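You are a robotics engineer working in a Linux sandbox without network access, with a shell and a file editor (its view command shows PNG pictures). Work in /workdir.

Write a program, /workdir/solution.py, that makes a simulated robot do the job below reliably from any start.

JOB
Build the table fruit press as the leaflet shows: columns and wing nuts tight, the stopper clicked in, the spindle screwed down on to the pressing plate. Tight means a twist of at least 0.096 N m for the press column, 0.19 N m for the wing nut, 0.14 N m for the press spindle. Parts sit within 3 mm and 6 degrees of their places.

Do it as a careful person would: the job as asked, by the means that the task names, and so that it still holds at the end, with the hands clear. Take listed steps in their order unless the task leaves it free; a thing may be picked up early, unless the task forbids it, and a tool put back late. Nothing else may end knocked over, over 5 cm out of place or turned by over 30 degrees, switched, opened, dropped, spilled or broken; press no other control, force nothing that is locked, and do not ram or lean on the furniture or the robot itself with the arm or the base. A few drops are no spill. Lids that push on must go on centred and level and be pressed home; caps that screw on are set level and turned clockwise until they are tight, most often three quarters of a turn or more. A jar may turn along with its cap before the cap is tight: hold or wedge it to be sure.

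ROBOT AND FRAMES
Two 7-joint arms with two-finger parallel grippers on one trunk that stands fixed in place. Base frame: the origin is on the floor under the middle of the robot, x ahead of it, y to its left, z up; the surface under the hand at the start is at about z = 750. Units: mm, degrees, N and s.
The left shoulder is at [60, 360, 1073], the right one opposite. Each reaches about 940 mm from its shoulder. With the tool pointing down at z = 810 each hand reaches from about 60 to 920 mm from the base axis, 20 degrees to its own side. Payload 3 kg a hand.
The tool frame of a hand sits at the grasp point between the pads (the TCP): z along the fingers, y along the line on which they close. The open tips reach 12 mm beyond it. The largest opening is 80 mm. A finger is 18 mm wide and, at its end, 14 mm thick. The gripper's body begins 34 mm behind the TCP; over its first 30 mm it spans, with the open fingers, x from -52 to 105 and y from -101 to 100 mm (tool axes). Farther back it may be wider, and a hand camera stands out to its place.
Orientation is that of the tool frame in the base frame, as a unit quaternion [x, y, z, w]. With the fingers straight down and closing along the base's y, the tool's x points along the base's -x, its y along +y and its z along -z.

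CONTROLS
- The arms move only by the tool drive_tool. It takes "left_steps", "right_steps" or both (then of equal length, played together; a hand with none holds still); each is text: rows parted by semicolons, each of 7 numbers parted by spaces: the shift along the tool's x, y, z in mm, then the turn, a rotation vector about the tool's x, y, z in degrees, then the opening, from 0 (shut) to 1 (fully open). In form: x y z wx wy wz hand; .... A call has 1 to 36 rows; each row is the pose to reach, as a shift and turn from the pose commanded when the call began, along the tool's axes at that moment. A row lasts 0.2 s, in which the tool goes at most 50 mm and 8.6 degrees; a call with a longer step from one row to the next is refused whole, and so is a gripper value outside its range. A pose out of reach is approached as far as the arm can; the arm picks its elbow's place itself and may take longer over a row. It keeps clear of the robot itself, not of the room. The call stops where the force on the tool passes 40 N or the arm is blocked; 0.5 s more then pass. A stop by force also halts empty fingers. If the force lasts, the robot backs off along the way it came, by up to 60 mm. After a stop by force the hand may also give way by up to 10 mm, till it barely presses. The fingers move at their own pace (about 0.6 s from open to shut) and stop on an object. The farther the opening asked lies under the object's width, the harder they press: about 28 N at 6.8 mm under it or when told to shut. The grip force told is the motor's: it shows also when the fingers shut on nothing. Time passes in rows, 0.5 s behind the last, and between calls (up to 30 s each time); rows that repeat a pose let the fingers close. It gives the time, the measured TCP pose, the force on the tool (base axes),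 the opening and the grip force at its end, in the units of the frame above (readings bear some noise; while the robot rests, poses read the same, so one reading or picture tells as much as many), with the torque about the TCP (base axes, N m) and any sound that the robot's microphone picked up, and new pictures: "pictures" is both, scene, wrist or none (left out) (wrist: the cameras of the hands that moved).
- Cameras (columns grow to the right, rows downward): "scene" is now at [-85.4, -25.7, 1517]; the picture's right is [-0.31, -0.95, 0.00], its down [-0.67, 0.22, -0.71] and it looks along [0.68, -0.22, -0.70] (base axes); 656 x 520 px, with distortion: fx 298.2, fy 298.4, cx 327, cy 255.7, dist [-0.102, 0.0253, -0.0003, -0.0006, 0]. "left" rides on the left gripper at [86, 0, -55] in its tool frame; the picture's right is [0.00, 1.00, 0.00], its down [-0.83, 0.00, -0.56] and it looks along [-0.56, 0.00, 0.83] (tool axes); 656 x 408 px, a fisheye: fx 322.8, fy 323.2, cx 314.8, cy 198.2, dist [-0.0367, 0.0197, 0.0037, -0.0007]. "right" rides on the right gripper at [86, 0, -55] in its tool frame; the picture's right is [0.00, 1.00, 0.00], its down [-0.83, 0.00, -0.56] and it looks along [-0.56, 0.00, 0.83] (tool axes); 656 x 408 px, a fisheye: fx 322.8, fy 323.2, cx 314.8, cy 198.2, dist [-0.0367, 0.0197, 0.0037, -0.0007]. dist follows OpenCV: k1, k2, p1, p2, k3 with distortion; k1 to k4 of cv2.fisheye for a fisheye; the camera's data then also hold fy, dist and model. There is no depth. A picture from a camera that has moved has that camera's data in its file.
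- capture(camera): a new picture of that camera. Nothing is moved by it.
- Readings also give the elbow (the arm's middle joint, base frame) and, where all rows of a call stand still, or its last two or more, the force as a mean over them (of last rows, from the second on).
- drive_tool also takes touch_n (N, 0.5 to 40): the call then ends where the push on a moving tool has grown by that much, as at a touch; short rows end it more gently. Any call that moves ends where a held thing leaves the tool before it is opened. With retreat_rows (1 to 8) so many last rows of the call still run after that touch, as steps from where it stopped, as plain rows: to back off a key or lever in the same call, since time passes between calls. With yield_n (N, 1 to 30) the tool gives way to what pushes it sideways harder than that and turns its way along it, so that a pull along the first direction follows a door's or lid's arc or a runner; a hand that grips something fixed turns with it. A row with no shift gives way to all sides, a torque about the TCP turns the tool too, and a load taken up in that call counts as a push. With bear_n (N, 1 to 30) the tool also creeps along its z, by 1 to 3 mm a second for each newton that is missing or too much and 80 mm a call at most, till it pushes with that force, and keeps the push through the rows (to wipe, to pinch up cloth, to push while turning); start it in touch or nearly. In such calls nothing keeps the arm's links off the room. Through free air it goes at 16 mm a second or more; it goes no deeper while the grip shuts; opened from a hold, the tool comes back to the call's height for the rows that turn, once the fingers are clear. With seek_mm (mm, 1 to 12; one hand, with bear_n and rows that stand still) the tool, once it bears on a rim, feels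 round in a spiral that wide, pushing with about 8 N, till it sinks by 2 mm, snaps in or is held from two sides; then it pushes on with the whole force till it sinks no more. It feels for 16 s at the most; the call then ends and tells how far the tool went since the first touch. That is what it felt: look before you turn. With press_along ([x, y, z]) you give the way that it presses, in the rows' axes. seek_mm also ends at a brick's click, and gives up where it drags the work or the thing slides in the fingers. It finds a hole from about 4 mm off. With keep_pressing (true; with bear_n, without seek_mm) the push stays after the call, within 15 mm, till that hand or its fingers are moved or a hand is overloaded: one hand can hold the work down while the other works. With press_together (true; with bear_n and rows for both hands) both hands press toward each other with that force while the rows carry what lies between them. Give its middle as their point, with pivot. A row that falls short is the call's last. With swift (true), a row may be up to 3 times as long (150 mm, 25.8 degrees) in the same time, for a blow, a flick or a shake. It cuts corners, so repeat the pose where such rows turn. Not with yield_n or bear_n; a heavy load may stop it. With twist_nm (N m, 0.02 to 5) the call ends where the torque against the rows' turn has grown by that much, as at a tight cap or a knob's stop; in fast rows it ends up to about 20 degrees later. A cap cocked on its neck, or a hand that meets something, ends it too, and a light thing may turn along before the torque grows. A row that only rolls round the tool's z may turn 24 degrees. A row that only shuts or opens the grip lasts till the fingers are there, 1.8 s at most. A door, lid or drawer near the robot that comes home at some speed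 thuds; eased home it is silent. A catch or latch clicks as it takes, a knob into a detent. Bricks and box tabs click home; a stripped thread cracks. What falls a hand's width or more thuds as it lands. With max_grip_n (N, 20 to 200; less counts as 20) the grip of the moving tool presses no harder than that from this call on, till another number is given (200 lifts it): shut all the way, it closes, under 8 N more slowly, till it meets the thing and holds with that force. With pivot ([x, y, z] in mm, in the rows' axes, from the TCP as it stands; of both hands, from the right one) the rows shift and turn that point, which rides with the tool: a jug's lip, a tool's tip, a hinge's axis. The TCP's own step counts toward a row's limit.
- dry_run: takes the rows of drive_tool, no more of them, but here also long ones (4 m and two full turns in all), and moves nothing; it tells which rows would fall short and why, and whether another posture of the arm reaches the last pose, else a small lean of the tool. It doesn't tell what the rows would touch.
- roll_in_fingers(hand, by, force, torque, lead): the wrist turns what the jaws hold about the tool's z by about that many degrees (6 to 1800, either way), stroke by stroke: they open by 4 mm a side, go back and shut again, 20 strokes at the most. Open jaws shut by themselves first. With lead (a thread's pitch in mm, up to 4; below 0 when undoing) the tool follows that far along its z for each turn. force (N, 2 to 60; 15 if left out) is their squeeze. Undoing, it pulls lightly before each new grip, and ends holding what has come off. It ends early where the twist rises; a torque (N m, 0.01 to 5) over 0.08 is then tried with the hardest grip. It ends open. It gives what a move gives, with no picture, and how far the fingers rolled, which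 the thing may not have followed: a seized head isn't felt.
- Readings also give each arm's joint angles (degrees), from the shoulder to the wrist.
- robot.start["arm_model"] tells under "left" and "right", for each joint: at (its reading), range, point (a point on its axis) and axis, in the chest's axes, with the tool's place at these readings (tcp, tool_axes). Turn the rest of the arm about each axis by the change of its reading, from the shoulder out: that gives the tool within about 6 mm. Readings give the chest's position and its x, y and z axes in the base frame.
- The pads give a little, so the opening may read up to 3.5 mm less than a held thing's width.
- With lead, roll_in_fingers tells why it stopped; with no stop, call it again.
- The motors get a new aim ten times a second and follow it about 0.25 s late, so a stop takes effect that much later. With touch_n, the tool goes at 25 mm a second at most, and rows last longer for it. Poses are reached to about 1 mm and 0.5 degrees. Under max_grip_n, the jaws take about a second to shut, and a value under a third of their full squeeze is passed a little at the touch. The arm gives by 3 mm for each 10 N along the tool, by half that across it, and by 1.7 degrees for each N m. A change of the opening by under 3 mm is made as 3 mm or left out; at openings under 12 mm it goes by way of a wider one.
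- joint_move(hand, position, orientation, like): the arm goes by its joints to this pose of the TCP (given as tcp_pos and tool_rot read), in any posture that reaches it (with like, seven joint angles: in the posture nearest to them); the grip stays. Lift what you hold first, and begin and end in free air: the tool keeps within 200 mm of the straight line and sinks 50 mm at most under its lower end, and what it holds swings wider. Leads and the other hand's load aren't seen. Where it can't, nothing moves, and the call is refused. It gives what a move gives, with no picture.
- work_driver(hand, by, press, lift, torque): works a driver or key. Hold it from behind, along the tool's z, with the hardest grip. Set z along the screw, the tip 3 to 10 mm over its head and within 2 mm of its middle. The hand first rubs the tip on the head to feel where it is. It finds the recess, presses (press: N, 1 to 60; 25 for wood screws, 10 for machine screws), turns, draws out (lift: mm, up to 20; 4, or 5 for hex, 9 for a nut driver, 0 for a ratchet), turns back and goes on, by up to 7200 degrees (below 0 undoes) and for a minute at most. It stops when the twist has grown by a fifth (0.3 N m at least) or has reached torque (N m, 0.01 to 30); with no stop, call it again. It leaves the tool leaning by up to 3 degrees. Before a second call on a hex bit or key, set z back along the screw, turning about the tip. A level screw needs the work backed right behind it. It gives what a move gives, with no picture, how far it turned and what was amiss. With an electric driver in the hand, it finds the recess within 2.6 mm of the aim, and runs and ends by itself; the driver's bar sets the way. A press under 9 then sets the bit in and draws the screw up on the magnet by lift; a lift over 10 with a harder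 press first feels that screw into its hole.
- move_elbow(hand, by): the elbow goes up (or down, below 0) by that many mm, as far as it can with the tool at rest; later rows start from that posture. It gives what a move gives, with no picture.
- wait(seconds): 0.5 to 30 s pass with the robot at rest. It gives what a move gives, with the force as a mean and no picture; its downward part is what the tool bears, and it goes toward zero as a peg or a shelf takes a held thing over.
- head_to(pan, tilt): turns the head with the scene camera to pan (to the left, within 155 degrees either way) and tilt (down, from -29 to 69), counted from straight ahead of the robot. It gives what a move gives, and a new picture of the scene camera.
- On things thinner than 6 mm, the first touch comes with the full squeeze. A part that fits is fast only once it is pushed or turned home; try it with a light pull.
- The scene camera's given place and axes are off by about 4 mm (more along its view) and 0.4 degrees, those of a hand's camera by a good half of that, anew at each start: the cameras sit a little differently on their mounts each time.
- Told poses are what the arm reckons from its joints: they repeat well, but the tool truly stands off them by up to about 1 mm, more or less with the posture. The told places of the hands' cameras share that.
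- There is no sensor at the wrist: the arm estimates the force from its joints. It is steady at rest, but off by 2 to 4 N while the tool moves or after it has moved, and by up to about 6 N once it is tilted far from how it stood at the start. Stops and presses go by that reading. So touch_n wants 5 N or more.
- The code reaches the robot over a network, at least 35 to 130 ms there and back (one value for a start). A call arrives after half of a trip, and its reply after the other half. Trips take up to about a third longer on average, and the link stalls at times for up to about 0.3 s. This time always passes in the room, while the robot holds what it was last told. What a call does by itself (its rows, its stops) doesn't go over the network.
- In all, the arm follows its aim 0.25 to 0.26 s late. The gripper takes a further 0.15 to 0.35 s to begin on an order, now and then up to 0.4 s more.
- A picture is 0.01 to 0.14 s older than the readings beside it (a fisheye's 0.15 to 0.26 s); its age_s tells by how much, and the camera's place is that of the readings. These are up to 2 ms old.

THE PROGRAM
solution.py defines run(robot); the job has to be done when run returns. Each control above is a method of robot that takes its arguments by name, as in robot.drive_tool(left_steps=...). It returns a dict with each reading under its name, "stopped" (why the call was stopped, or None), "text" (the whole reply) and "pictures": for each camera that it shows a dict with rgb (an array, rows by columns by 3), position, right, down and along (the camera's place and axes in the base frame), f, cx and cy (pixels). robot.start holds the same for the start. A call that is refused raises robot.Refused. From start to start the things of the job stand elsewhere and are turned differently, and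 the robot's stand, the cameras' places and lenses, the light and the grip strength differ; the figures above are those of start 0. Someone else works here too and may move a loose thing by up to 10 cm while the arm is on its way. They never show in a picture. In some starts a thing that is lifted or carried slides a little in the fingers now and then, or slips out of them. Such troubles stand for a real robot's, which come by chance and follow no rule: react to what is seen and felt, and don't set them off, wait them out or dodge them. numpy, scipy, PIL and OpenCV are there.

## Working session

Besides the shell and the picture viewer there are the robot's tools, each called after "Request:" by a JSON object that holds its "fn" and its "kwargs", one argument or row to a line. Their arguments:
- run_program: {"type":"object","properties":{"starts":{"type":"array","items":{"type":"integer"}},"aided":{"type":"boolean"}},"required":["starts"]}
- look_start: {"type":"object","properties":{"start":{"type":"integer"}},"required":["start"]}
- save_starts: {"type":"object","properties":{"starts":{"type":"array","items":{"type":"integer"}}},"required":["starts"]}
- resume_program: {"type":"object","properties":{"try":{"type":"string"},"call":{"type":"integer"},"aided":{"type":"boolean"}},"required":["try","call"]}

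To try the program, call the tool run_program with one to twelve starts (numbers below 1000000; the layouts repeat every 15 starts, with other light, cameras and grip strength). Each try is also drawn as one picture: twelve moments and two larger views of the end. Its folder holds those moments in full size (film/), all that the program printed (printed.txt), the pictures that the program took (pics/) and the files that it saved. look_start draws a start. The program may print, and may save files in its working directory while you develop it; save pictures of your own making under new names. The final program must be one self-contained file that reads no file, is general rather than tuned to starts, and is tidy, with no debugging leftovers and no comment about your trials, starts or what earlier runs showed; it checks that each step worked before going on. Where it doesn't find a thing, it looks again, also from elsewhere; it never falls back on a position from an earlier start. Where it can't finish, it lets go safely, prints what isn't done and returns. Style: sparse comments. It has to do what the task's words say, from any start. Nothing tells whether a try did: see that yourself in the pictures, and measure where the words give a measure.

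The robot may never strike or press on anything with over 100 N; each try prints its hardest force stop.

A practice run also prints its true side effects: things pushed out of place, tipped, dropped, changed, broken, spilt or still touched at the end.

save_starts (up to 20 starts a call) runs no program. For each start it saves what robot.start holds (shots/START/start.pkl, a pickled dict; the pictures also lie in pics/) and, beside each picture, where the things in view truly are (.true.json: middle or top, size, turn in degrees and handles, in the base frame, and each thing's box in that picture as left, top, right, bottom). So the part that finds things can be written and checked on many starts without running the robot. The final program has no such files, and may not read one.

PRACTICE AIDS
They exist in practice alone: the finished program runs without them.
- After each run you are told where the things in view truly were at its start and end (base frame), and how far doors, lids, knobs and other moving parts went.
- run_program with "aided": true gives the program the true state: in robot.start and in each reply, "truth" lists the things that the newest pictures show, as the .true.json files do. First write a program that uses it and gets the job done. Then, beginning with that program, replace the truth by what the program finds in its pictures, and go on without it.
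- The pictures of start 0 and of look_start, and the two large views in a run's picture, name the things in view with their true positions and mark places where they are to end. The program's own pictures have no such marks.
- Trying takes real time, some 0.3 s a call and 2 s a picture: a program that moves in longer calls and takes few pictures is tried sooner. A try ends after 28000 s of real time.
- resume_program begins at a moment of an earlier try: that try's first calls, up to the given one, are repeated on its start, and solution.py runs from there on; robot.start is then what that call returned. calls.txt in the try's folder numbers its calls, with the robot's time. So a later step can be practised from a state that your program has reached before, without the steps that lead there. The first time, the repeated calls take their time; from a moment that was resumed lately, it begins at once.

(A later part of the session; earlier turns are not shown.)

```bash
cd /workdir; sed -n 774,880p runs/016_start50/log.txt | cut -c1-220; sed -n 200,252p runs/016_start50/log.txt | cut -c1-200
```

```text
 481  681.5 > mount bar
 481  681.5 > plan bar
 482  681.5   .dry right every row is in reach
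 482  681.5 LEG right c7.2  [ 878.2 -230.3  791.4] L11 Y91 -> seat[ 728.9 -230.3  914.5] L8 Y90 grip[  0.  -72.4  20. ] w30.0 short4
 482  681.5 > pick bar
 483  681.5   .dry right every row is in reach
 484  684.7   .r travel/go n10 [ 873.6 -234.7  825. ] L11 Y91 g42.6 F [-1.  0. -3.] T-0.06 q [28, -23, -76]   
 485  684.7   .capture right
 485  684.7 EV100 fit:pick BAR 0.00 [ 879.5 -157.3  771.5] t0.9 y-0 d[ 0.4  0.6 -0. ] r[ 0.4  0.8 -0.1] | est-true [-0.4  2.6 -0.5] tilt 0
 485  684.7 still True
 486  685.6   .r pick/lower_round n1 [ 875.9 -232.8  814.7] L11 Y90 g42.6 F [-0. -1. -3.] T0.03 q [28, -22, -77]   
 487  687.4   .r lower_round/feel n6 [ 878.8 -230.   791.4] L11 Y90 g42.6 F [-2. -0. -1.] T-0.16 q [27, -22, -79]   
 488  689.2   .r pick/fingers n2 [ 878.8 -229.9  791. ] L11 Y90 g30.6 F [-1.  0. -2.] T-0.22 q [27, -22, -79]   
 489  690.5   .r transfer/pick n2 [ 878.3 -230.1  814.7] L10 Y90 g29.7 F [-1.  0. -6.] T-0.17 q [27, -22, -78]   
 489  690.5 > put
 490  690.5   .dry right every row is in reach
 491  693.8   .r travel/go n13 [ 730.4 -231.3  956.4] L8 Y88 g30.9 F [ 4. -1. -4.] T-0.94 q [38, -16, -69]   
 492  693.8   .capture right
 492  693.8 EV101 see_load BAR 0.09 [ 732.8 -158.8  937. ] t0.8 y-2 d[0. 0. 0.] r[0. 0. 0.] | est-true [-4.3  3.1  7. ] tilt 5
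 492  693.8 EV102 fit:see_load BASE 0.00 [ 728.6 -157.7  761.5] t0.0 y0 d[-1.2  1.   0. ] r[-0.   0.  -0.1] 
 492  693.8 > enter
 493  694.9   .r enter/align n1 [ 729.6 -231.   948.7] L8 Y89 g31.2 F [ 6. -2. -2.] T-0.97 q [37, -16, -69]   
 494  695.7   .r enter/align n1 [ 728.  -230.8  948.4] L8 Y89 g31.5 F [ 8. -1. -3.] T-1.19 q [38, -16, -69]   
 495  696.9   .r enter/feel n9 [ 727.8 -230.6  944. ] L8 Y88 g31.2 F [ 3. -1. -3.] T-0.61 q [37, -16, -69] stopped in row 3 (right hand): the force on the tool changed by as much as was asked; the commanded pose now l  
 496  707.1   .r enter/bear n4 [ 733.6 -229.7  916.2] L13 Y86 g29.7 F [ 2.  1. -3.] T-0.11 q [38, -13, -69] stopped in row 4 (right hand): it sank and bears again, or is held from two sides; the commanded pose is now t  
 497  708.2   .r enter/feel n3 [ 733.7 -229.7  916.3] L13 Y86 g29.7 F [ 1.  2. -4.] T-0.10 q [38, -13, -69] stopped in row 3 (right hand): the force on the tool changed by as much as was asked; the commanded pose now l  
 497  708.2 < enter True left 8.7
 498  709.6   .r let_go/fingers n2 [ 733.8 -229.6  916.4] L12 Y86 g41.7 F [ 1.  2. -3.] T-0.01 q [37, -13, -69]   
 499  710.9   .r let_go/back_off n4 [ 733.4 -237.   950.4] L12 Y86 g41.7 F [-0. -1. -3.] T-0.13 q [39, -12, -70]   
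 499  710.9 > confirm bar
 500  710.9   .capture right
 500  710.9 EV103 inspect BAR 0.06 [ 728.6 -157.7  894.5] t0.0 y0 d[0. 0. 0.] r[-0. -0.  0.] | est-true [-10.4   1.3  -1.5] tilt 0
 501  710.9   .dry right every row is in reach
 502  713.5   .r travel/go n8 [ 737.2 -161.6  990.5] L0 Y150 g79.8 F [-0. -1. -2.] T-0.03 q [44, -29, -118]   
 503  713.5   .capture right
 504  713.5   .dry right every row is in reach
 505  716.0   .r travel/go n9 [ 719.8 -163.2  990.8] L0 Y30 g79.8 F [-1.  0. -2.] T-0.13 q [26, -14, -4]   
 506  716.0   .capture right
 506  716.0 EV104 inspect BAR 0.08 [ 728.6 -157.7  894.5] t0.0 y0 d[0. 0. 0.] r[-0. -0.  0.] | est-true [-10.4   1.3  -1.5] tilt 0
 506  716.0 < confirm False 
 506  716.0 PRINT bar: it does not sit right
 507  717.5   .r free_hand/fingers n2 [ 719.8 -163.2  990.7] L0 Y30 g79.8 F [-1.  0. -2.] T-0.12 q [26, -14, -5]   
 508  718.9   .r free_hand/back_off n4 [ 719.7 -162.7 1025.7] L0 Y30 g79.8 F [ 0. -0. -1.] T-0.07 q [26, -13, -5]   
 508  718.9 > find bar
 509  718.9   .dry right every row is in reach
 510  720.6   .r travel/go n5 [ 705.9 -170.5 1015.7] L0 Y30 g79.8 F [-0.  1. -2.] T-0.10 q [26, -13, -6]   
 511  720.6   .capture right
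 512  720.6   .dry right every row is in reach
 513  722.9   .r travel/go n8 [ 746.9 -176.8 1016. ] L0 Y135 g79.8 F [-0.  1. -2.] T-0.13 q [41, -26, -106]   
 514  722.9   .capture right
 514  722.9 EV105 find BAR 0.43 [ 716.5 -183.1  819.7] t69.6 y150  | est-true [-32.7 -23.2 -83.5] tilt 0
 515  722.9   .dry right every row is in reach
 516  732.2   .r travel/go n8 [ 733.3 -182.3  933.6] L0 Y180 g79.8 F [-2.  1. -1.] T-0.12 q [46, -35, -145]   
 517  732.2   .capture right
 518  732.2   .dry right every row is in reach
 519  735.8   .r travel/go n14 [ 712.  -178.9  936.8] L17 Y30 g79.8 F [ 0.  0. -2.] T-0.08 q [19, -16, -5]   
 520  735.8   .capture right
 521  735.8   .dry right every row is in reach
 522  738.6   .r travel/go n10 [ 699.4 -156.5  934. ] L0 Y-75 g79.8 F [-1. -1. -1.] T0.00 q [6, -3, 95]   
 523  738.6   .capture right
 523  738.6 EV106 find BAR 0.24 [ 770.2 -217.3  807.1] t59.2 y24  | est-true [ 40.6 -59.1 -94.3] tilt 0
 524  738.6   .dry right every row is in reach
 525  770.9   .r travel/go n8 [ 816.7 -180.8  962. ] L0 Y-0 g79.8 F [-1.  2. -2.] T-0.02 q [15, -12, 18]   
 526  770.9   .capture right
 527  770.9   .dry right every row is in reach
 528  773.0   .r travel/go n7 [ 806.9 -335.8  921.8] L0 Y-15 g79.8 F [-0. -1. -2.] T-0.05 q [11, -9, 21]   
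 529  773.0   .capture right
 530  773.0   .dry right every row is in reach
 531  774.7   .r travel/go n5 [ 812.6 -493.7  920.6] L0 Y-30 g79.8 F [-2.  0. -3.] T0.05 q [8, -6, 22]   
 532  774.7   .capture right
 533  774.7   .dry right every row is in reach
 534  776.4   .r travel/go n5 [ 711.6 -591.3  921.2] L0 Y-45 g79.8 F [-1.  2. -2.] T-0.02 q [4, -3, 27]   
 535  776.4   .capture right
 536  776.4   .dry right every row is in reach
 537  778.1   .r travel/go n5 [ 592.4 -482.8  921.5] L0 Y-30 g79.8 F [-1. -1. -2.] T-0.11 q [8, -2, 19]   
 538  778.1   .capture right
 539  778.1   .dry right every row is in reach
 540  779.9   .r travel/go n5 [ 587.4 -335.7  921.2] L0 Y-15 g79.8 F [-1. -1. -1.] T-0.11 q [15, -4, 20]   
 541  779.9   .capture right
 542  779.9   .dry right every row is in reach
 543  781.6   .r travel/go n5 [ 544.1 -180.2  920.8] L0 Y0 g79.8 F [-2.  0. -2.] T-0.04 q [23, -5, 24]   
 544  781.6   .capture right
 545  781.6   .dry right every row is in reach
 546  784.7   .r park/go n12 [ 380.5 -541.  1099. ] L0 Y0 g79.8 F [ 1. -0. -3.] T0.01 q [-7, -4, -25]   
 547  784.7   .dry left every row is in reach
 548  787.9   .l travel/go n13 [641.1 158.5 921.7] L0 Y-45 g80.1 F [ 0. -1.  0.] T-0.08 q [9, -5, -22]   
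 549  787.9   .capture left
 550  787.9   .dry left every row is in reach
 551  789.5   .l travel/go n4 [602.1  36.7 921.4] L0 Y-60 g80.1 F [ 2. -2.  1.] T0.12 q [14, -8, -23]   
 552  789.5   .capture left
 553  789.5   .dry left every row is in reach
 554  792.8   .l travel/go n13 [820.4 -30.9 926.6] L34 Y-180 g80.1 F [ 1.  0. -1.] T0.14 q [17, -48, -123]   
 555  792.8   .capture left
 556  792.8   .dry left every row is in reach
 557  795.9   .l travel/go n12 [820.8 208.8 920.7] L0 Y-45 g80.1 F [ 2. -0.  1.] T-0.03 q [8, -7, -30]   
 558  795.9   .capture left
 559  795.9   .dry left every row is in reach
 560  798.2   .l travel/go n8 [727.1 166.5 921.5] L0 Y-150 g80.1 F [ 1. -0.  1.] T0.02 q [28, -20, -122]   
 561  798.2   .capture left
 561  798.2 EV107 find BAR 0.10 [ 908.4 -184.9  819.8] t76.4 y68  
 562  798.2   .dry left every row is in reach
 563  831.1   .l park/go n14 [ 379.2  539.5 1099.8] L0 Y-0 g80.1 F [2. 0. 1.] T0.02 q [11, 7, -35]   
 564  831.1   .dry right every row is in reach
 565  834.9   .r travel/go n15 [ 885.3 -164.8  929.1] L34 Y150 g79.8 F [-2.  1. -3.] T-0.18 q [5, -40, -110]   
 566  834.9   .capture right
 567  834.9   .dry right every row is in reach
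 568  836.3   .r travel/go n3 [ 885.3 -164.9  929.1] L34 Y150 g79.8 F [-2.  1. -3.] T-0.19 q [5, -40, -110]   
 139  202.2 EV25 fit:see_load BASE 0.00 [ 729.  -158.5  761.5] t0.0 y0 d[-0.8  0.2  0. ] r[-0.   0.   0.3] 
 139  202.2 > enter
 140  203.2   .r enter/align n1 [ 729.9 -263.3  910.8] L0 Y60 g15.3 F [ 0.  1. -3.] T0.00 q [-10, 7, -56]   
 141  204.8   .r enter/feel n5 [ 730.9 -263.   898.3] L0 Y60 g15.3 F [ 2.  1. -5.] T-0.04 q [-9, 7, -56] stopped in row 5 (right hand): the force on the tool changed by as much as was asked; the comma
 141  204.8 < enter True left -0.1
 141  204.8 > screw column
 142  206.8   .r screw/stroke n7 [ 729.5 -268.   897.8] L0 Y-87 g15.3 F [-5. -7. -1.] T-0.03 q [-35, 26, 79]   
 143  208.4   .r screw/fingers n2 [ 729.5 -268.2  897.9] L0 Y-87 g25.2 F [-0.  2. -1.] T-0.03 q [-35, 26, 79]   
 144  211.4   .r screw/wind_back n12 [ 730.5 -260.   898. ] L0 Y194 g25.5 F [ 1. -2. -3.] T-0.06 q [14, -10, -179]   
 145  215.3   .r screw/stroke n15 [ 730.  -261.4  897.1] L0 Y-86 g15.3 F [-4. -8. -0.] T-0.14 q [-34, 26, 79]   
 146  216.9   .r screw/fingers n2 [ 729.9 -261.5  897.1] L0 Y-86 g25.2 F [-2. -2. -1.] T-0.11 q [-34, 26, 78]   
 147  219.9   .r screw/wind_back n12 [ 730.1 -258.9  897.2] L0 Y194 g25.5 F [ 2. -0. -3.] T-0.08 q [16, -11, -178]   
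 147  219.9 PRINT column: the hand was stopped while it went back
 148  220.8   .r free_hand/fingers n2 [ 730.2 -258.8  897.2] L0 Y194 g25.5 F [ 2. -0. -3.] T-0.10 q [16, -11, -178]   
 149  222.2   .r free_hand/back_off n4 [ 730.3 -258.5  931.9] L0 Y194 g25.2 F [-1.  1. -3.] T-0.05 q [16, -10, -178]   
 149  222.2 > confirm column
 150  222.2   .capture right
 150  222.2 EV26 inspect COLUMN 0.47 [ 729.5 -263.4  799.6] t0.9 y-86 d[-0.2  0.1 -0.1] r[ 0.3 -0.9 -0.1] | est-true [-1.5  0.3 -0.9] tilt 0
 150  222.2 < confirm True 
 150  222.2 > screw_on column
 151  222.2   .dry right every row is in reach
 152  224.5   .r travel/go n7 [ 730. -263.  919.] L0 Y183 g25.2 F [ 0.  3. -3.] T-0.20 q [15, -10, -168]   
 153  226.0   .r screw_on/feel n5 [ 729.6 -263.1  896.4] L0 Y183 g25.2 F [ 0.  1. -2.] T-0.13 q [14, -11, -168]   
 153  226.0 > screw column
 154  230.0   .r screw/stroke n15 [ 730.1 -264.8  895.4] L0 Y-87 g15.3 F [ 3. -2. -3.] T-0.06 q [-33, 25, 80]   
 155  231.6   .r screw/fingers n2 [ 730.2 -264.7  895.5] L0 Y-88 g25.5 F [-0.  1. -3.] T-0.05 q [-33, 25, 80]   
 156  234.6   .r screw/wind_back n12 [ 729.4 -263.5  895. ] L0 Y193 g25.5 F [-0.  1. -4.] T-0.05 q [16, -12, -177]   
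 157  239.9   .r screw/stroke n22 [ 730.1 -264.4  894.6] L0 Y-81 g15.3 F [ 3. -1. -3.] T-0.12 q [-31, 24, 74]   
 158  241.1   .r screw/stroke n3 [ 730.2 -264.3  894.5] L0 Y-87 g15.3 F [-0. -2. -2.] T-0.03 q [-32, 25, 80]   
 159  242.4   .r screw/fingers n2 [ 729.4 -263.4  894.3] L0 Y-87 g25.2 F [-2. -1. -3.] T-0.08 q [-32, 25, 80]   
 160  245.4   .r screw/wind_back n12 [ 729.9 -262.9  894.8] L0 Y194 g25.2 F [-1.  1. -2.] T-0.07 q [17, -13, -177]   
 161  251.3   .r screw/stroke n22 [ 729.5 -262.3  893.9] L0 Y-80 g15.3 F [ 1.  1. -0.] T-0.04 q [-31, 24, 74]   
 162  252.5   .r screw/stroke n3 [ 730.  -262.9  894. ] L0 Y-87 g15.3 F [-0.  1. -3.] T-0.07 q [-32, 25, 80]   
 163  253.9   .r screw/fingers n2 [ 730.  -262.9  894. ] L0 Y-87 g25.2 F [-0.  1. -3.] T-0.11 q [-32, 25, 80]   
 164  256.8   .r screw/wind_back n12 [ 729.9 -262.4  894.3] L0 Y194 g25.2 F [-2.  2. -1.] T-0.05 q [17, -12, -177]   
 165  265.0   .r screw/stroke n22 [ 729.8 -262.7  894.3] L0 Y-80 g15.6 F [ 0. -0. -4.] T0.02 q [-30, 23, 74]   
 166  266.1   .r screw/stroke n3 [ 729.9 -262.9  894.3] L0 Y-87 g15.3 F [-0. -0. -3.] T-0.07 q [-31, 24, 80]   
 167  267.5   .r screw/fingers n2 [ 729.9 -262.9  894.4] L0 Y-87 g25.2 F [ 0. -0. -3.] T-0.09 q [-31, 24, 80]   
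 168  270.6   .r screw/wind_back n12 [ 729.5 -264.   893.3] L0 Y193 g25.2 F [ 1. -0. -4.] T-0.09 q [16, -12, -177]   
 169  278.3   .r screw/stroke n22 [ 729.7 -263.2  893.9] L0 Y-80 g15.6 F [-0.  0. -2.] T-0.09 q [-30, 24, 73]   
 170  279.5   .r screw/stroke n3 [ 729.9 -263.7  893.9] L0 Y-87 g15.3 F [-1.  0. -3.] T-0.02 q [-32, 25, 80]   
 171  280.7   .r screw/fingers n2 [ 730.  -262.7  893.9] L0 Y-87 g25.2 F [-1.  0. -3.] T-0.09 q [-32, 25, 80]   
 172  283.6   .r screw/wind_back n12 [ 729.8 -262.5  894.9] L0 Y193 g25.2 F [ 0.  0. -2.] T-0.10 q [17, -13, -176]   
 173  291.0   .r screw/stroke n22 [ 729.6 -262.4  893.6] L0 Y-80 g15.6 F [ 1. -1. -2.] T-0.07 q [-31, 24, 73]   
 174  292.2   .r screw/stroke n3 [ 729.8 -263.3  893.6] L0 Y-87 g15.3 F [-1. -0. -2.] T-0.03 q [-32, 25, 80]   
 175  293.5   .r screw/fingers n2 [ 729.8 -263.3  893.7] L0 Y-87 g25.2 F [-1. -0. -2.] T-0.09 q [-32, 25, 80]   
 176  296.5   .r screw/wind_back n12 [ 729.7 -263.   894.7] L0 Y193 g25.2 F [-1.  2. -1.] T-0.12 q [17, -13, -177]   
 177  304.6   .r screw/stroke n22 [ 729.6 -263.3  894.2] L0 Y-80 g15.6 F [ 0.  0. -2.] T-0.10 q [-31, 24, 73]   
 178  305.8   .r screw/stroke n3 [ 729.6 -262.9  894.2] L0 Y-87 g15.3 F [ 0. -1. -3.] T-0.05 q [-32, 25, 80]   
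 179  307.0   .r screw/fingers n2 [ 729.6 -262.9  894.2] L0 Y-87 g25.2 F [ 0. -1. -3.] T-0.10 q [-32, 25, 80]   
 180  308.4   .r screw/back_off n4 [ 729.5 -263.5  929. ] L0 Y-87 g25.2 F [-1. -1. -2.] T-0.09 q [-34, 23, 81]   
 180  308.4 PRINT column: it does not get tight
 181  309.3   .r free_hand/fingers n2 [ 729.6 -263.5  929. ] L0 Y-87 g25.2 F [-1. -1. -2.] T-0.09 q [-34, 23, 81]   
```

View /workdir/runs/016_start50/film.png

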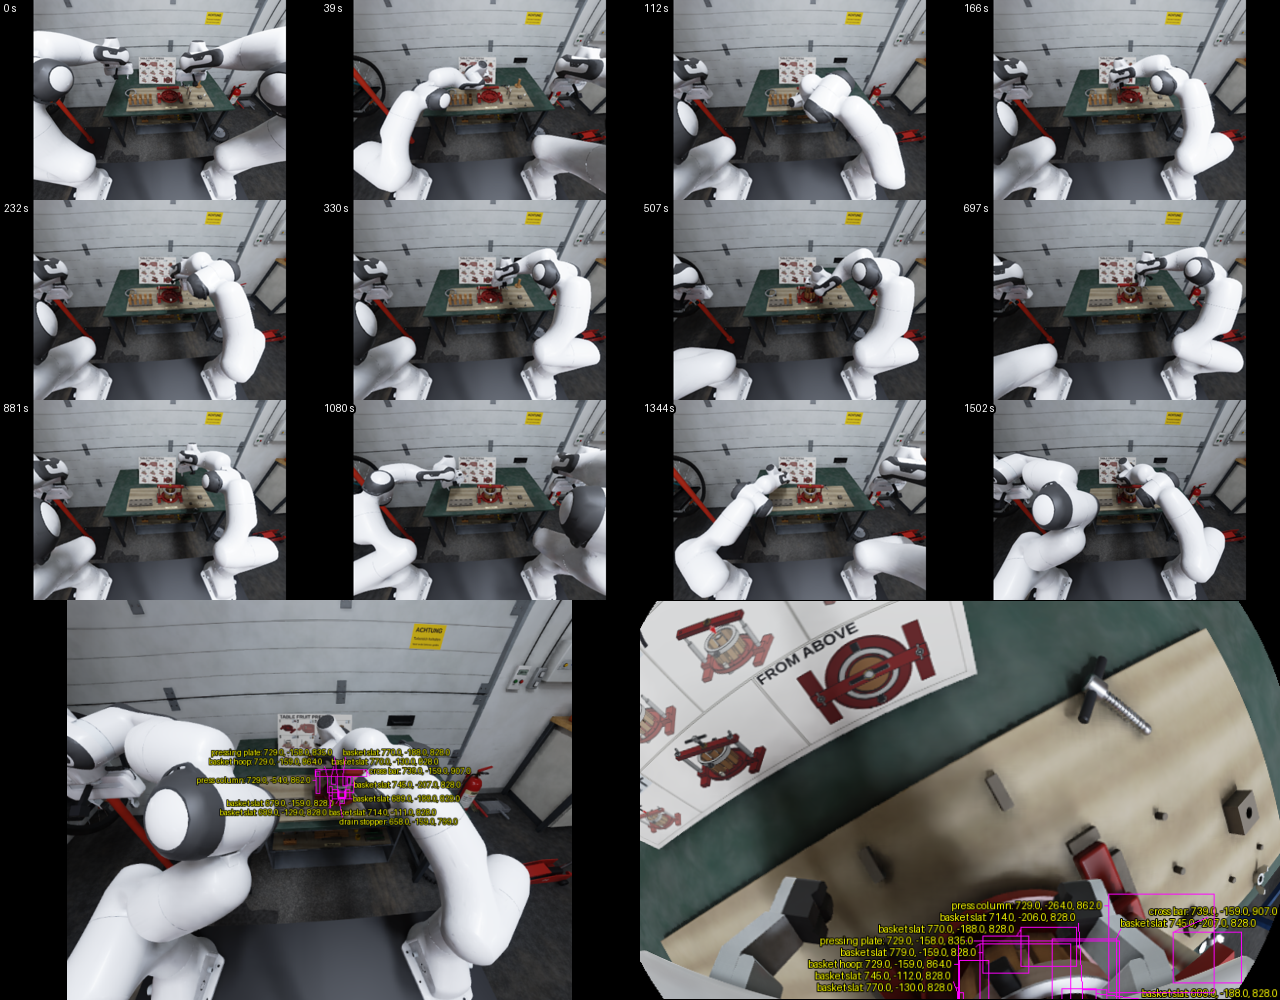

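```bash
cd /workdir; for d in runs/014_start20 runs/015_* runs/016_*; do echo "== $d"; awk '/> plan/{k=$NF} /LEG/{if(k=="bar")print} /see_load BAR|inspect BAR/{print} /< enter/{if(k=="bar")print} /PRINT bar/{print}' $d/log.txt | cut -c1-170 | tr -s ' ' | head -9; done
```

```text
== runs/014_start20
== runs/015_start165
 493 654.1 LEG right c3.2 [ 779.6 -138.4 786.8] L0 Y90 -> seat[ 629.9 -139.5 909.9] L0 Y90 grip[ 0. 72. 16.] w30.0 short0
 503 666.6 EV101 see_load BAR 0.09 [ 629.8 -211.7 934.9] t0.2 y-0 d[0. 0. 0.] r[0. 0. 0.] | est-true [-0.2 -0.7 -1.1] tilt 1
 505 670.2 < enter True left 0.6
 508 673.0 EV103 inspect BAR 0.53 [ 629.9 -211.4 894.2] t1.1 y-0 d[0.2 0.2 0.3] r[-0.7 0.9 0. ] | est-true [ 0.1 -0.3 -1.8] tilt 0
 746 1091.8 EV140 inspect BAR 0.30 [ 630.2 -212.8 892.7] t0.4 y0 d[ 0.3 -1.4 -1.5] r[ 1. -1.3 0.2] | est-true [ 0.1 -0.9 -3.3] tilt 0
== runs/015_start18
 453 614.5 LEG right c3.2 [779.9 -87.7 787.7] L0 Y90 -> seat[629.5 -88. 910.7] L0 Y90 grip[ 0. 72. 16.] w30.0 short0
 463 626.5 EV100 see_load BAR 0.09 [ 629.5 -160.1 934.2] t0.3 y0 d[0. 0. 0.] r[0. 0. 0.] | est-true [ 0.5 -0.2 -0.8] tilt 1
 465 630.2 < enter True left 0.8
 468 632.9 EV102 inspect BAR 0.47 [ 629.6 -159.9 895. ] t0.6 y0 d[-0.2 0.2 0.3] r[-0.5 -0.3 0.1] | est-true [ 0.5 0.2 -1. ] tilt 0
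 773 1124.7 EV148 inspect BAR 0.29 [ 629.8 -160.8 894.7] t0.6 y0 d[ 0.2 -1. -0.3] r[ 0.4 0.9 -0.3] | est-true [-0.1 0.2 -1.3] tilt 0
== runs/015_start21
 464 672.8 LEG right c3.3 [ 780.6 -182.4 787.6] L8 Y90 -> seat[ 630.9 -184.2 910.6] L8 Y90 grip[ 0. -72.4 16. ] w30.0 short0
 474 685.9 EV99 see_load BAR 0.09 [ 631.5 -112.2 934.3] t0.2 y-0 d[0. 0. 0.] r[0. 0. 0.] | est-true [ 0.4 -0.2 0.3] tilt 1
 476 689.6 < enter True left 1.2
 479 692.3 EV101 inspect BAR 0.21 [ 631.8 -111.6 893.8] t0.8 y0 d[ 0.5 0.1 -0.8] r[-0.4 0.7 0.3] | est-true [ 0.9 -0.5 -2.2] tilt 0
 732 1161.4 EV140 inspect BAR 0.27 [ 632.4 -113. 893.7] t2.6 y0 d[ 0.6 -1.4 -0.2] r[ 0.3 1.9 -0.2] | est-true [ 0.8 -0.9 -2.3] tilt 0
== runs/015_start24
 469 662.5 LEG right c3.2 [778.9 -86.4 787.3] L0 Y90 -> seat[628.9 -86. 909.9] L0 Y90 grip[ 0. 72. 16.] w30.0 short0
 479 675.0 EV105 see_load BAR 0.09 [ 628.9 -157.8 933.4] t0.3 y-0 d[0. 0. 0.] r[0. 0. 0.] | est-true [-0.2 2.3 -0.6] tilt 1
 482 680.0 < enter True left 1.5
 485 682.8 EV107 inspect BAR 0.48 [ 629.2 -158. 894.3] t0.4 y0 d[0.1 0.1 1. ] r[-0.3 0.1 0.1] | est-true [-0.8 2.1 -1.7] tilt 0
== runs/015_start31
== runs/015_start34
== runs/015_start35
 470 624.7 LEG right c7.2 [ 878.1 -229.2 791.5] L11 Y91 -> seat[ 729.3 -230.7 914.5] L7 Y90 grip[ 0. -72.4 20. ] w30.0 short4
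 480 636.7 EV103 see_load BAR 0.09 [ 728.9 -158.7 936.5] t1.0 y0 d[0. 0. 0.] r[0. 0. 0.] | est-true [-0.1 2.1 4.5] tilt 3
 483 641.2 < enter True left 1.3
 486 644.4 EV105 inspect BAR 0.14 [ 728.3 -158.2 894.1] t0.4 y0 d[-0.3 0.2 -0.5] r[-0.3 -0.3 0.4] | est-true [-0.7 1.9 -1.9] tilt 0
 759 1109.4 EV148 inspect BAR 0.29 [ 727.5 -158.5 894.1] t1.6 y0 d[-0.8 -0.3 0. ] r[ 0.3 -1.3 -0.3] | est-true [-0.8 0.5 -1.9] tilt 0
== runs/015_start37
 665 992.4 LEG right c3.3 [ 779.3 -130.8 787. ] L8 Y90 -> seat[ 628.6 -131.1 910.1] L7 Y90 grip[ 0. -72.4 16. ] w30.0 short0
 675 1005.0 EV114 see_load BAR 0.09 [628.7 -59.5 934. ] t0.1 y-0 d[0. 0. 0.] r[0. 0. 0.] | est-true [-0.3 1.5 -1. ] tilt 1
 677 1008.7 < enter True left 1.1
 680 1011.5 EV116 inspect BAR 0.16 [628.9 -58.7 893.3] t0.5 y0 d[ 0. 0.1 -0.8] r[-0.4 0.3 0.2] | est-true [-1. 1.4 -2.7] tilt 0
== runs/015_start40
 440 563.8 LEG right c3.3 [ 779.1 -132. 787.2] L8 Y90 -> seat[ 629.2 -132.9 910.2] L8 Y90 grip[ 0. -72.4 16. ] w30.0 short0
 450 575.2 EV100 see_load BAR 0.09 [628.8 -59.9 934.3] t0.1 y0 d[0. 0. 0.] r[0. 0. 0.] | est-true [-0.2 1.1 -0.7] tilt 0
 452 578.8 < enter True left 1.4
 455 581.2 EV102 inspect BAR 0.17 [628.9 -60.4 893.5] t0.5 y0 d[ 0.1 -0.1 -0.6] r[-0.3 0.5 -0.1] | est-true [-1. -0.3 -2.5] tilt 0
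== runs/015_start41
 464 637.0 LEG right c3.3 [ 779. -181.5 787.5] L8 Y90 -> seat[ 628.8 -182.2 910.5] L8 Y90 grip[ 0. -72.4 16. ] w30.0 short0
 474 648.5 EV100 see_load BAR 0.09 [ 629.3 -109.6 934.6] t0.1 y-0 d[0. 0. 0.] r[0. 0. 0.] | est-true [ 0.3 2.4 -0.4] tilt 1
 476 652.1 < enter True left 1.4
 479 654.9 EV102 inspect BAR 0.22 [ 628.7 -110. 893.4] t0.4 y0 d[-0. 0. -1.2] r[-0.3 0.2 0.1] | est-true [-0.3 1.1 -2.6] tilt 0
 736 1088.7 EV142 inspect BAR 0.29 [ 628.5 -110.3 894.5] t1.4 y-0 d[-0.2 -0.3 1.1] r[ 0. 1.2 -0.4] | est-true [-0.3 0.8 -1.5] tilt 0
== runs/015_start42
 682 1048.2 LEG right c3.3 [ 780.8 -132.6 787.5] L8 Y90 -> seat[ 630.9 -132.6 910.5] L7 Y90 grip[ 0. -72.4 16. ] w30.0 short0
 692 1060.1 EV112 see_load BAR 0.09 [631. -60.2 934.1] t0.3 y-0 d[0. 0. 0.] r[0. 0. 0.] | est-true [ 0.1 -0.2 -0.9] tilt 1
 695 1064.5 < enter True left 0.6
 698 1067.2 EV114 inspect BAR 0.15 [632.3 -61.1 894.1] t0.7 y-0 d[ 0.3 -0.3 -0.5] r[-0.1 0.7 0.2] | est-true [ 0.4 -0.1 -1.9] tilt 0
== runs/015_start43
== runs/016_start32
 446 612.5 LEG right c3.3 [ 778.8 -180.6 787.5] L8 Y90 -> seat[ 628.7 -180.8 910.5] L8 Y90 grip[ 0. -72.4 16. ] w30.0 short0
 456 625.1 EV104 see_load BAR 0.09 [ 628.5 -108.4 935.1] t0.2 y0 d[0. 0. 0.] r[0. 0. 0.] | est-true [-0.4 1.6 -0.9] tilt 1
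 458 628.8 < enter True left 1.1
 461 631.5 EV106 inspect BAR 0.21 [ 628.3 -108.3 893.9] t0.4 y-0 d[ 0. 0.1 -0.6] r[-0.3 -0.1 0. ] | est-true [-0.7 1.8 -2.1] tilt 0
 690 1027.9 EV145 inspect BAR 0.28 [ 627.7 -109.2 894.3] t0.4 y-0 d[-0.6 -0.9 0.4] r[ 0.1 0.5 -0.2] | est-true [-0.2 0.9 -1.7] tilt 0
== runs/016_start38
 461 647.4 LEG right c3.3 [ 779.5 -180.7 787.6] L8 Y90 -> seat[ 629.6 -180.9 910.6] L7 Y90 grip[ 0. -72.4 16. ] w30.0 short0
 471 659.2 EV105 see_load BAR 0.09 [ 629.9 -108.2 934.8] t0.3 y0 d[0. 0. 0.] r[0. 0. 0.] | est-true [-0.1 2.8 -0.2] tilt 1
 473 662.9 < enter True left 1.2
 476 665.6 EV107 inspect BAR 0.19 [ 629.1 -108.5 893.8] t0.3 y0 d[ 0.2 -0.1 -0.9] r[-0.3 -0. 0. ] | est-true [-0.9 2.6 -2.2] tilt 0
 727 1095.0 EV146 inspect BAR 0.28 [ 628.9 -109.1 894.7] t0.4 y-0 d[-0.3 -0.6 1. ] r[ 0.2 0.4 -0.6] | est-true [-1.1 0.9 -1.3] tilt 0
== runs/016_start39
 437 605.5 LEG right c3.4 [ 780.5 -230.6 787.4] L8 Y90 -> seat[ 631. -230.5 910.4] L8 Y90 grip[ 0. -72.4 16. ] w30.0 short0
 447 618.1 EV101 see_load BAR 0.09 [ 631.5 -158.8 934.7] t0.1 y0 d[0. 0. 0.] r[0. 0. 0.] | est-true [ 0.5 2.2 -0.3] tilt 1
 450 622.8 < enter True left 0.8
 453 625.5 EV103 inspect BAR 0.17 [ 631.2 -158. 893.9] t0.4 y-0 d[ 0. 0.3 -0.5] r[-0.4 0.1 -0.2] | est-true [ 1.2 2.1 -2.1] tilt 0
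 684 1038.9 EV140 inspect BAR 0.28 [ 631.4 -157.6 894.6] t1.0 y-0 d[0.2 0.3 0.7] r[ 0.3 -1.1 -0.1] | est-true [ 1.2 1.4 -1.4] tilt 0
== runs/016_start44
 773 1444.1 LEG right c3.3 [ 829.5 -231.3 787.8] L0 Y90 -> seat[ 679.2 -230.9 910.8] L0 Y90 grip[ 0. -72. 16.] w30.0 short0
 783 1456.6 EV121 see_load BAR 0.09 [ 679.5 -158.2 934.6] t0.1 y-0 d[0. 0. 0.] r[0. 0. 0.] | est-true [0.5 0.8 0.6] tilt 1
 785 1460.3 < enter True left 1.2
 788 1463.1 EV123 inspect BAR 0.14 [ 679.4 -158.7 894.4] t0.9 y-0 d[-0.2 0. -0.4] r[-0.7 -0.6 -0.1] | est-true [-0.7 0.5 -1.6] tilt 0
== runs/016_start46
 407 557.9 LEG right c3.3 [ 778.2 -132.3 786.9] L7 Y90 -> seat[ 627.7 -132.9 909.9] L7 Y90 grip[ 0. -72.4 16. ] w30.0 short0
 417 570.3 EV95 see_load BAR 0.09 [628.2 -61.6 934.1] t0.1 y0 d[0. 0. 0.] r[0. 0. 0.] | est-true [-0.8 0.4 -0.9] tilt 1
 419 574.1 < enter True left 1.3
 422 577.0 EV97 inspect BAR 0.16 [626.9 -60.3 893. ] t0.9 y0 d[-0.6 0. -1. ] r[-0.2 -0.9 0.1] | est-true [-1.2 -0.3 -3. ] tilt 0
 679 1038.0 EV137 inspect BAR 0.26 [627.8 -61.3 893.6] t0.7 y0 d[ 0.9 -1. 0.6] r[0.1 1.6 0. ] | est-true [-1. -0.3 -2.4] tilt 0
== runs/016_start49
 493 714.2 LEG right c3.3 [ 778. -135.9 787.8] L7 Y90 -> seat[ 627.2 -136.6 910.8] L8 Y90 grip[ 0. 72.4 16. ] w30.0 short0
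 503 726.8 EV104 see_load BAR 0.09 [ 627.7 -209.5 934.7] t0.3 y0 d[0. 0. 0.] r[0. 0. 0.] | est-true [-0.2 1.5 -0.3] tilt 1
 505 730.5 < enter True left 1.0
 508 733.1 EV106 inspect BAR 0.61 [ 627.5 -209.3 894.5] t0.4 y1 d[-0.3 -0.3 -0.4] r[-0.4 -0.2 0.2] | est-true [-1.5 0.7 -1.5] tilt 0
 802 1272.6 EV157 inspect BAR 0.28 [ 627.1 -209.9 894.2] t0.3 y0 d[-0.3 -0.6 -0.3] r[ 0.4 -0.1 -0.3] | est-true [-1.9 0.1 -1.8] tilt 0
== runs/016_start50
 482 681.5 LEG right c7.2 [ 878.2 -230.3 791.4] L11 Y91 -> seat[ 728.9 -230.3 914.5] L8 Y90 grip[ 0. -72.4 20. ] w30.0 short4
 492 693.8 EV101 see_load BAR 0.09 [ 732.8 -158.8 937. ] t0.8 y-2 d[0. 0. 0.] r[0. 0. 0.] | est-true [-4.3 3.1 7. ] tilt 5
 497 708.2 < enter True left 8.7
 500 710.9 EV103 inspect BAR 0.06 [ 728.6 -157.7 894.5] t0.0 y0 d[0. 0. 0.] r[-0. -0. 0.] | est-true [-10.4 1.3 -1.5] tilt 0
 506 716.0 EV104 inspect BAR 0.08 [ 728.6 -157.7 894.5] t0.0 y0 d[0. 0. 0.] r[-0. -0. 0.] | est-true [-10.4 1.3 -1.5] tilt 0
 506 716.0 PRINT bar: it does not sit right
 633 964.8 PRINT bar: it is not to be found
 743 1157.1 PRINT bar: it is not to be found
 849 1364.8 PRINT bar: it is not to be found
== runs/016_start52
 475 697.5 LEG right c3.3 [ 778.6 -131.2 787.5] L8 Y90 -> seat[ 628.3 -131.7 910.5] L8 Y90 grip[ 0. -72.4 16. ] w30.0 short0
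 485 710.0 EV104 see_load BAR 0.09 [628.2 -59.8 935. ] t0.1 y0 d[0. 0. 0.] r[0. 0. 0.] | est-true [-0.8 1.2 0. ] tilt 1
 487 713.9 < enter True left 1.1
 490 716.8 EV106 inspect BAR 0.23 [627.7 -59.1 894.6] t0.0 y-0 d[0. 0. 0.] r[-0. -0. 0.] | est-true [-0.3 0.9 -1.4] tilt 0
 496 722.3 EV107 inspect BAR 0.32 [627. -59.4 894.4] t0.8 y0 d[-0.7 -0.2 -0.2] r[-0.3 -0.7 0.1] | est-true [-1.1 0.7 -1.6] tilt 0
 771 1215.5 EV150 inspect BAR 0.30 [627.4 -60.3 894.1] t0.7 y-0 d[ 0.4 -0.9 -0.2] r[-0. 1.3 -0.2] | est-true [-1.4 0.8 -1.9] tilt 0
== runs/016_start55
 418 559.6 LEG right c3.2 [ 780.6 -130.4 787. ] L0 Y90 -> seat[ 631.3 -131.4 910. ] L0 Y90 grip[ 0. -72. 16.] w30.0 short0
 428 572.2 EV100 see_load BAR 0.09 [631.1 -60.1 934.8] t0.1 y0 d[0. 0. 0.] r[0. 0. 0.] | est-true [ 0.1 1.9 -0.2] tilt 1
 432 581.4 < enter True left 3.7
 436 585.2 EV102 inspect BAR 0.17 [631. -59.1 894.2] t1.1 y-0 d[0.3 0.4 0.2] r[-0.4 1. -0.5] | est-true [ 0.2 0.9 -1.8] tilt 0
 691 1047.5 EV142 inspect BAR 0.29 [631.5 -59.1 893.6] t1.4 y-0 d[ 0.5 -0. -0.6] r[ 0.3 0.4 -0.1] | est-true [ 0.8 0.9 -2.4] tilt 0
== runs/016_start56
 431 565.1 LEG right c7.8 [ 780.3 -181.7 787.2] L15 Y90 -> spot[ 576.1 -494.3 777.2] L15 Y0 grip[ 0. -72.8 15.9] w30.0 short0
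 441 579.6 EV89 see_load BAR 0.09 [ 648.5 -494. 770.1] t0.5 y-90 d[0. 0. 0.] r[0. 0. 0.] | est-true [ 0.6 -0.1 0.1] tilt 1
 443 582.0 < enter True left 0.4
 504 654.7 LEG right c0.2 [ 647.9 -494. 777.3] L0 Y0 -> seat[ 630.9 -109.2 910.3] L0 Y90 grip[ 0. 0. 16.] w30.0 short0
 514 668.6 EV104 see_load BAR 0.09 [ 630.4 -110. 935. ] t0.2 y-0 d[0. 0. 0.] r[0. 0. 0.] | est-true [-0.6 -0. 2. ] tilt 0
 517 673.2 < enter True left 3.9
 520 676.0 EV106 inspect BAR 0.35 [ 631.3 -109. 894.2] t1.3 y-0 d[ 0.6 0.4 -0.1] r[-0.5 1.2 -0.1] | est-true [ 0.6 1.1 -1.8] tilt 0
 784 1133.0 EV146 inspect BAR 0.23 [ 631.6 -109.6 893.8] t0.9 y-0 d[ 0.2 -0.5 -0.4] r[ 0.4 -0.3 -0.3] | est-true [ 0.7 0.4 -2.2] tilt 0
== runs/016_start57
 446 622.3 LEG right c3.3 [ 779.8 -130.7 787.4] L8 Y90 -> seat[ 629.4 -131.7 910.5] L7 Y90 grip[ 0. -72.4 16. ] w30.0 short0
 456 635.5 EV98 see_load BAR 0.09 [630.2 -59.1 934.2] t0.1 y-0 d[0. 0. 0.] r[0. 0. 0.] | est-true [ 0.2 2.9 -0.8] tilt 1
 460 659.1 < enter True left 2.9
 463 661.7 EV100 inspect BAR 0.17 [629.6 -59.1 894.1] t0.6 y1 d[ 0.4 0.2 -0.4] r[-0.3 0.6 0.4] | est-true [-0.3 1. -1.9] tilt 0
 701 1085.8 EV137 inspect BAR 0.28 [630.1 -59.7 894.1] t1.2 y-0 d[ 0.5 -0.7 0.1] r[-0. 0.5 -0.6] | est-true [ 0.3 0.3 -1.9] tilt 0
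== runs/016_start58
 429 586.1 LEG right c5.2 [828. -81.3 787.4] L16 Y91 -> seat[677.9 -81.8 910.4] L15 Y90 grip[ 0. -72.8 15.9] w30.0 short0
 439 598.7 EV103 see_load BAR 0.09 [678.1 -8.8 934.7] t0.3 y-0 d[0. 0. 0.] r[0. 0. 0.] | est-true [ 0.1 1.2 -0.3] tilt 2
 441 602.5 < enter True left 0.5
 444 605.4 EV105 inspect BAR 0.23 [677.2 -8.9 894.1] t0.4 y0 d[-0.4 0.1 -0.4] r[-0.3 -0.2 -0. ] | est-true [-0.8 1.2 -1.9] tilt 0
 715 1093.9 EV146 inspect BAR 0.26 [677.7 -9.9 894.8] t0.9 y-0 d[ 0.5 -1. 0.7] r[ 0.1 -0.6 -0.2] | est-true [-0.5 0.2 -1.2] tilt 0
```

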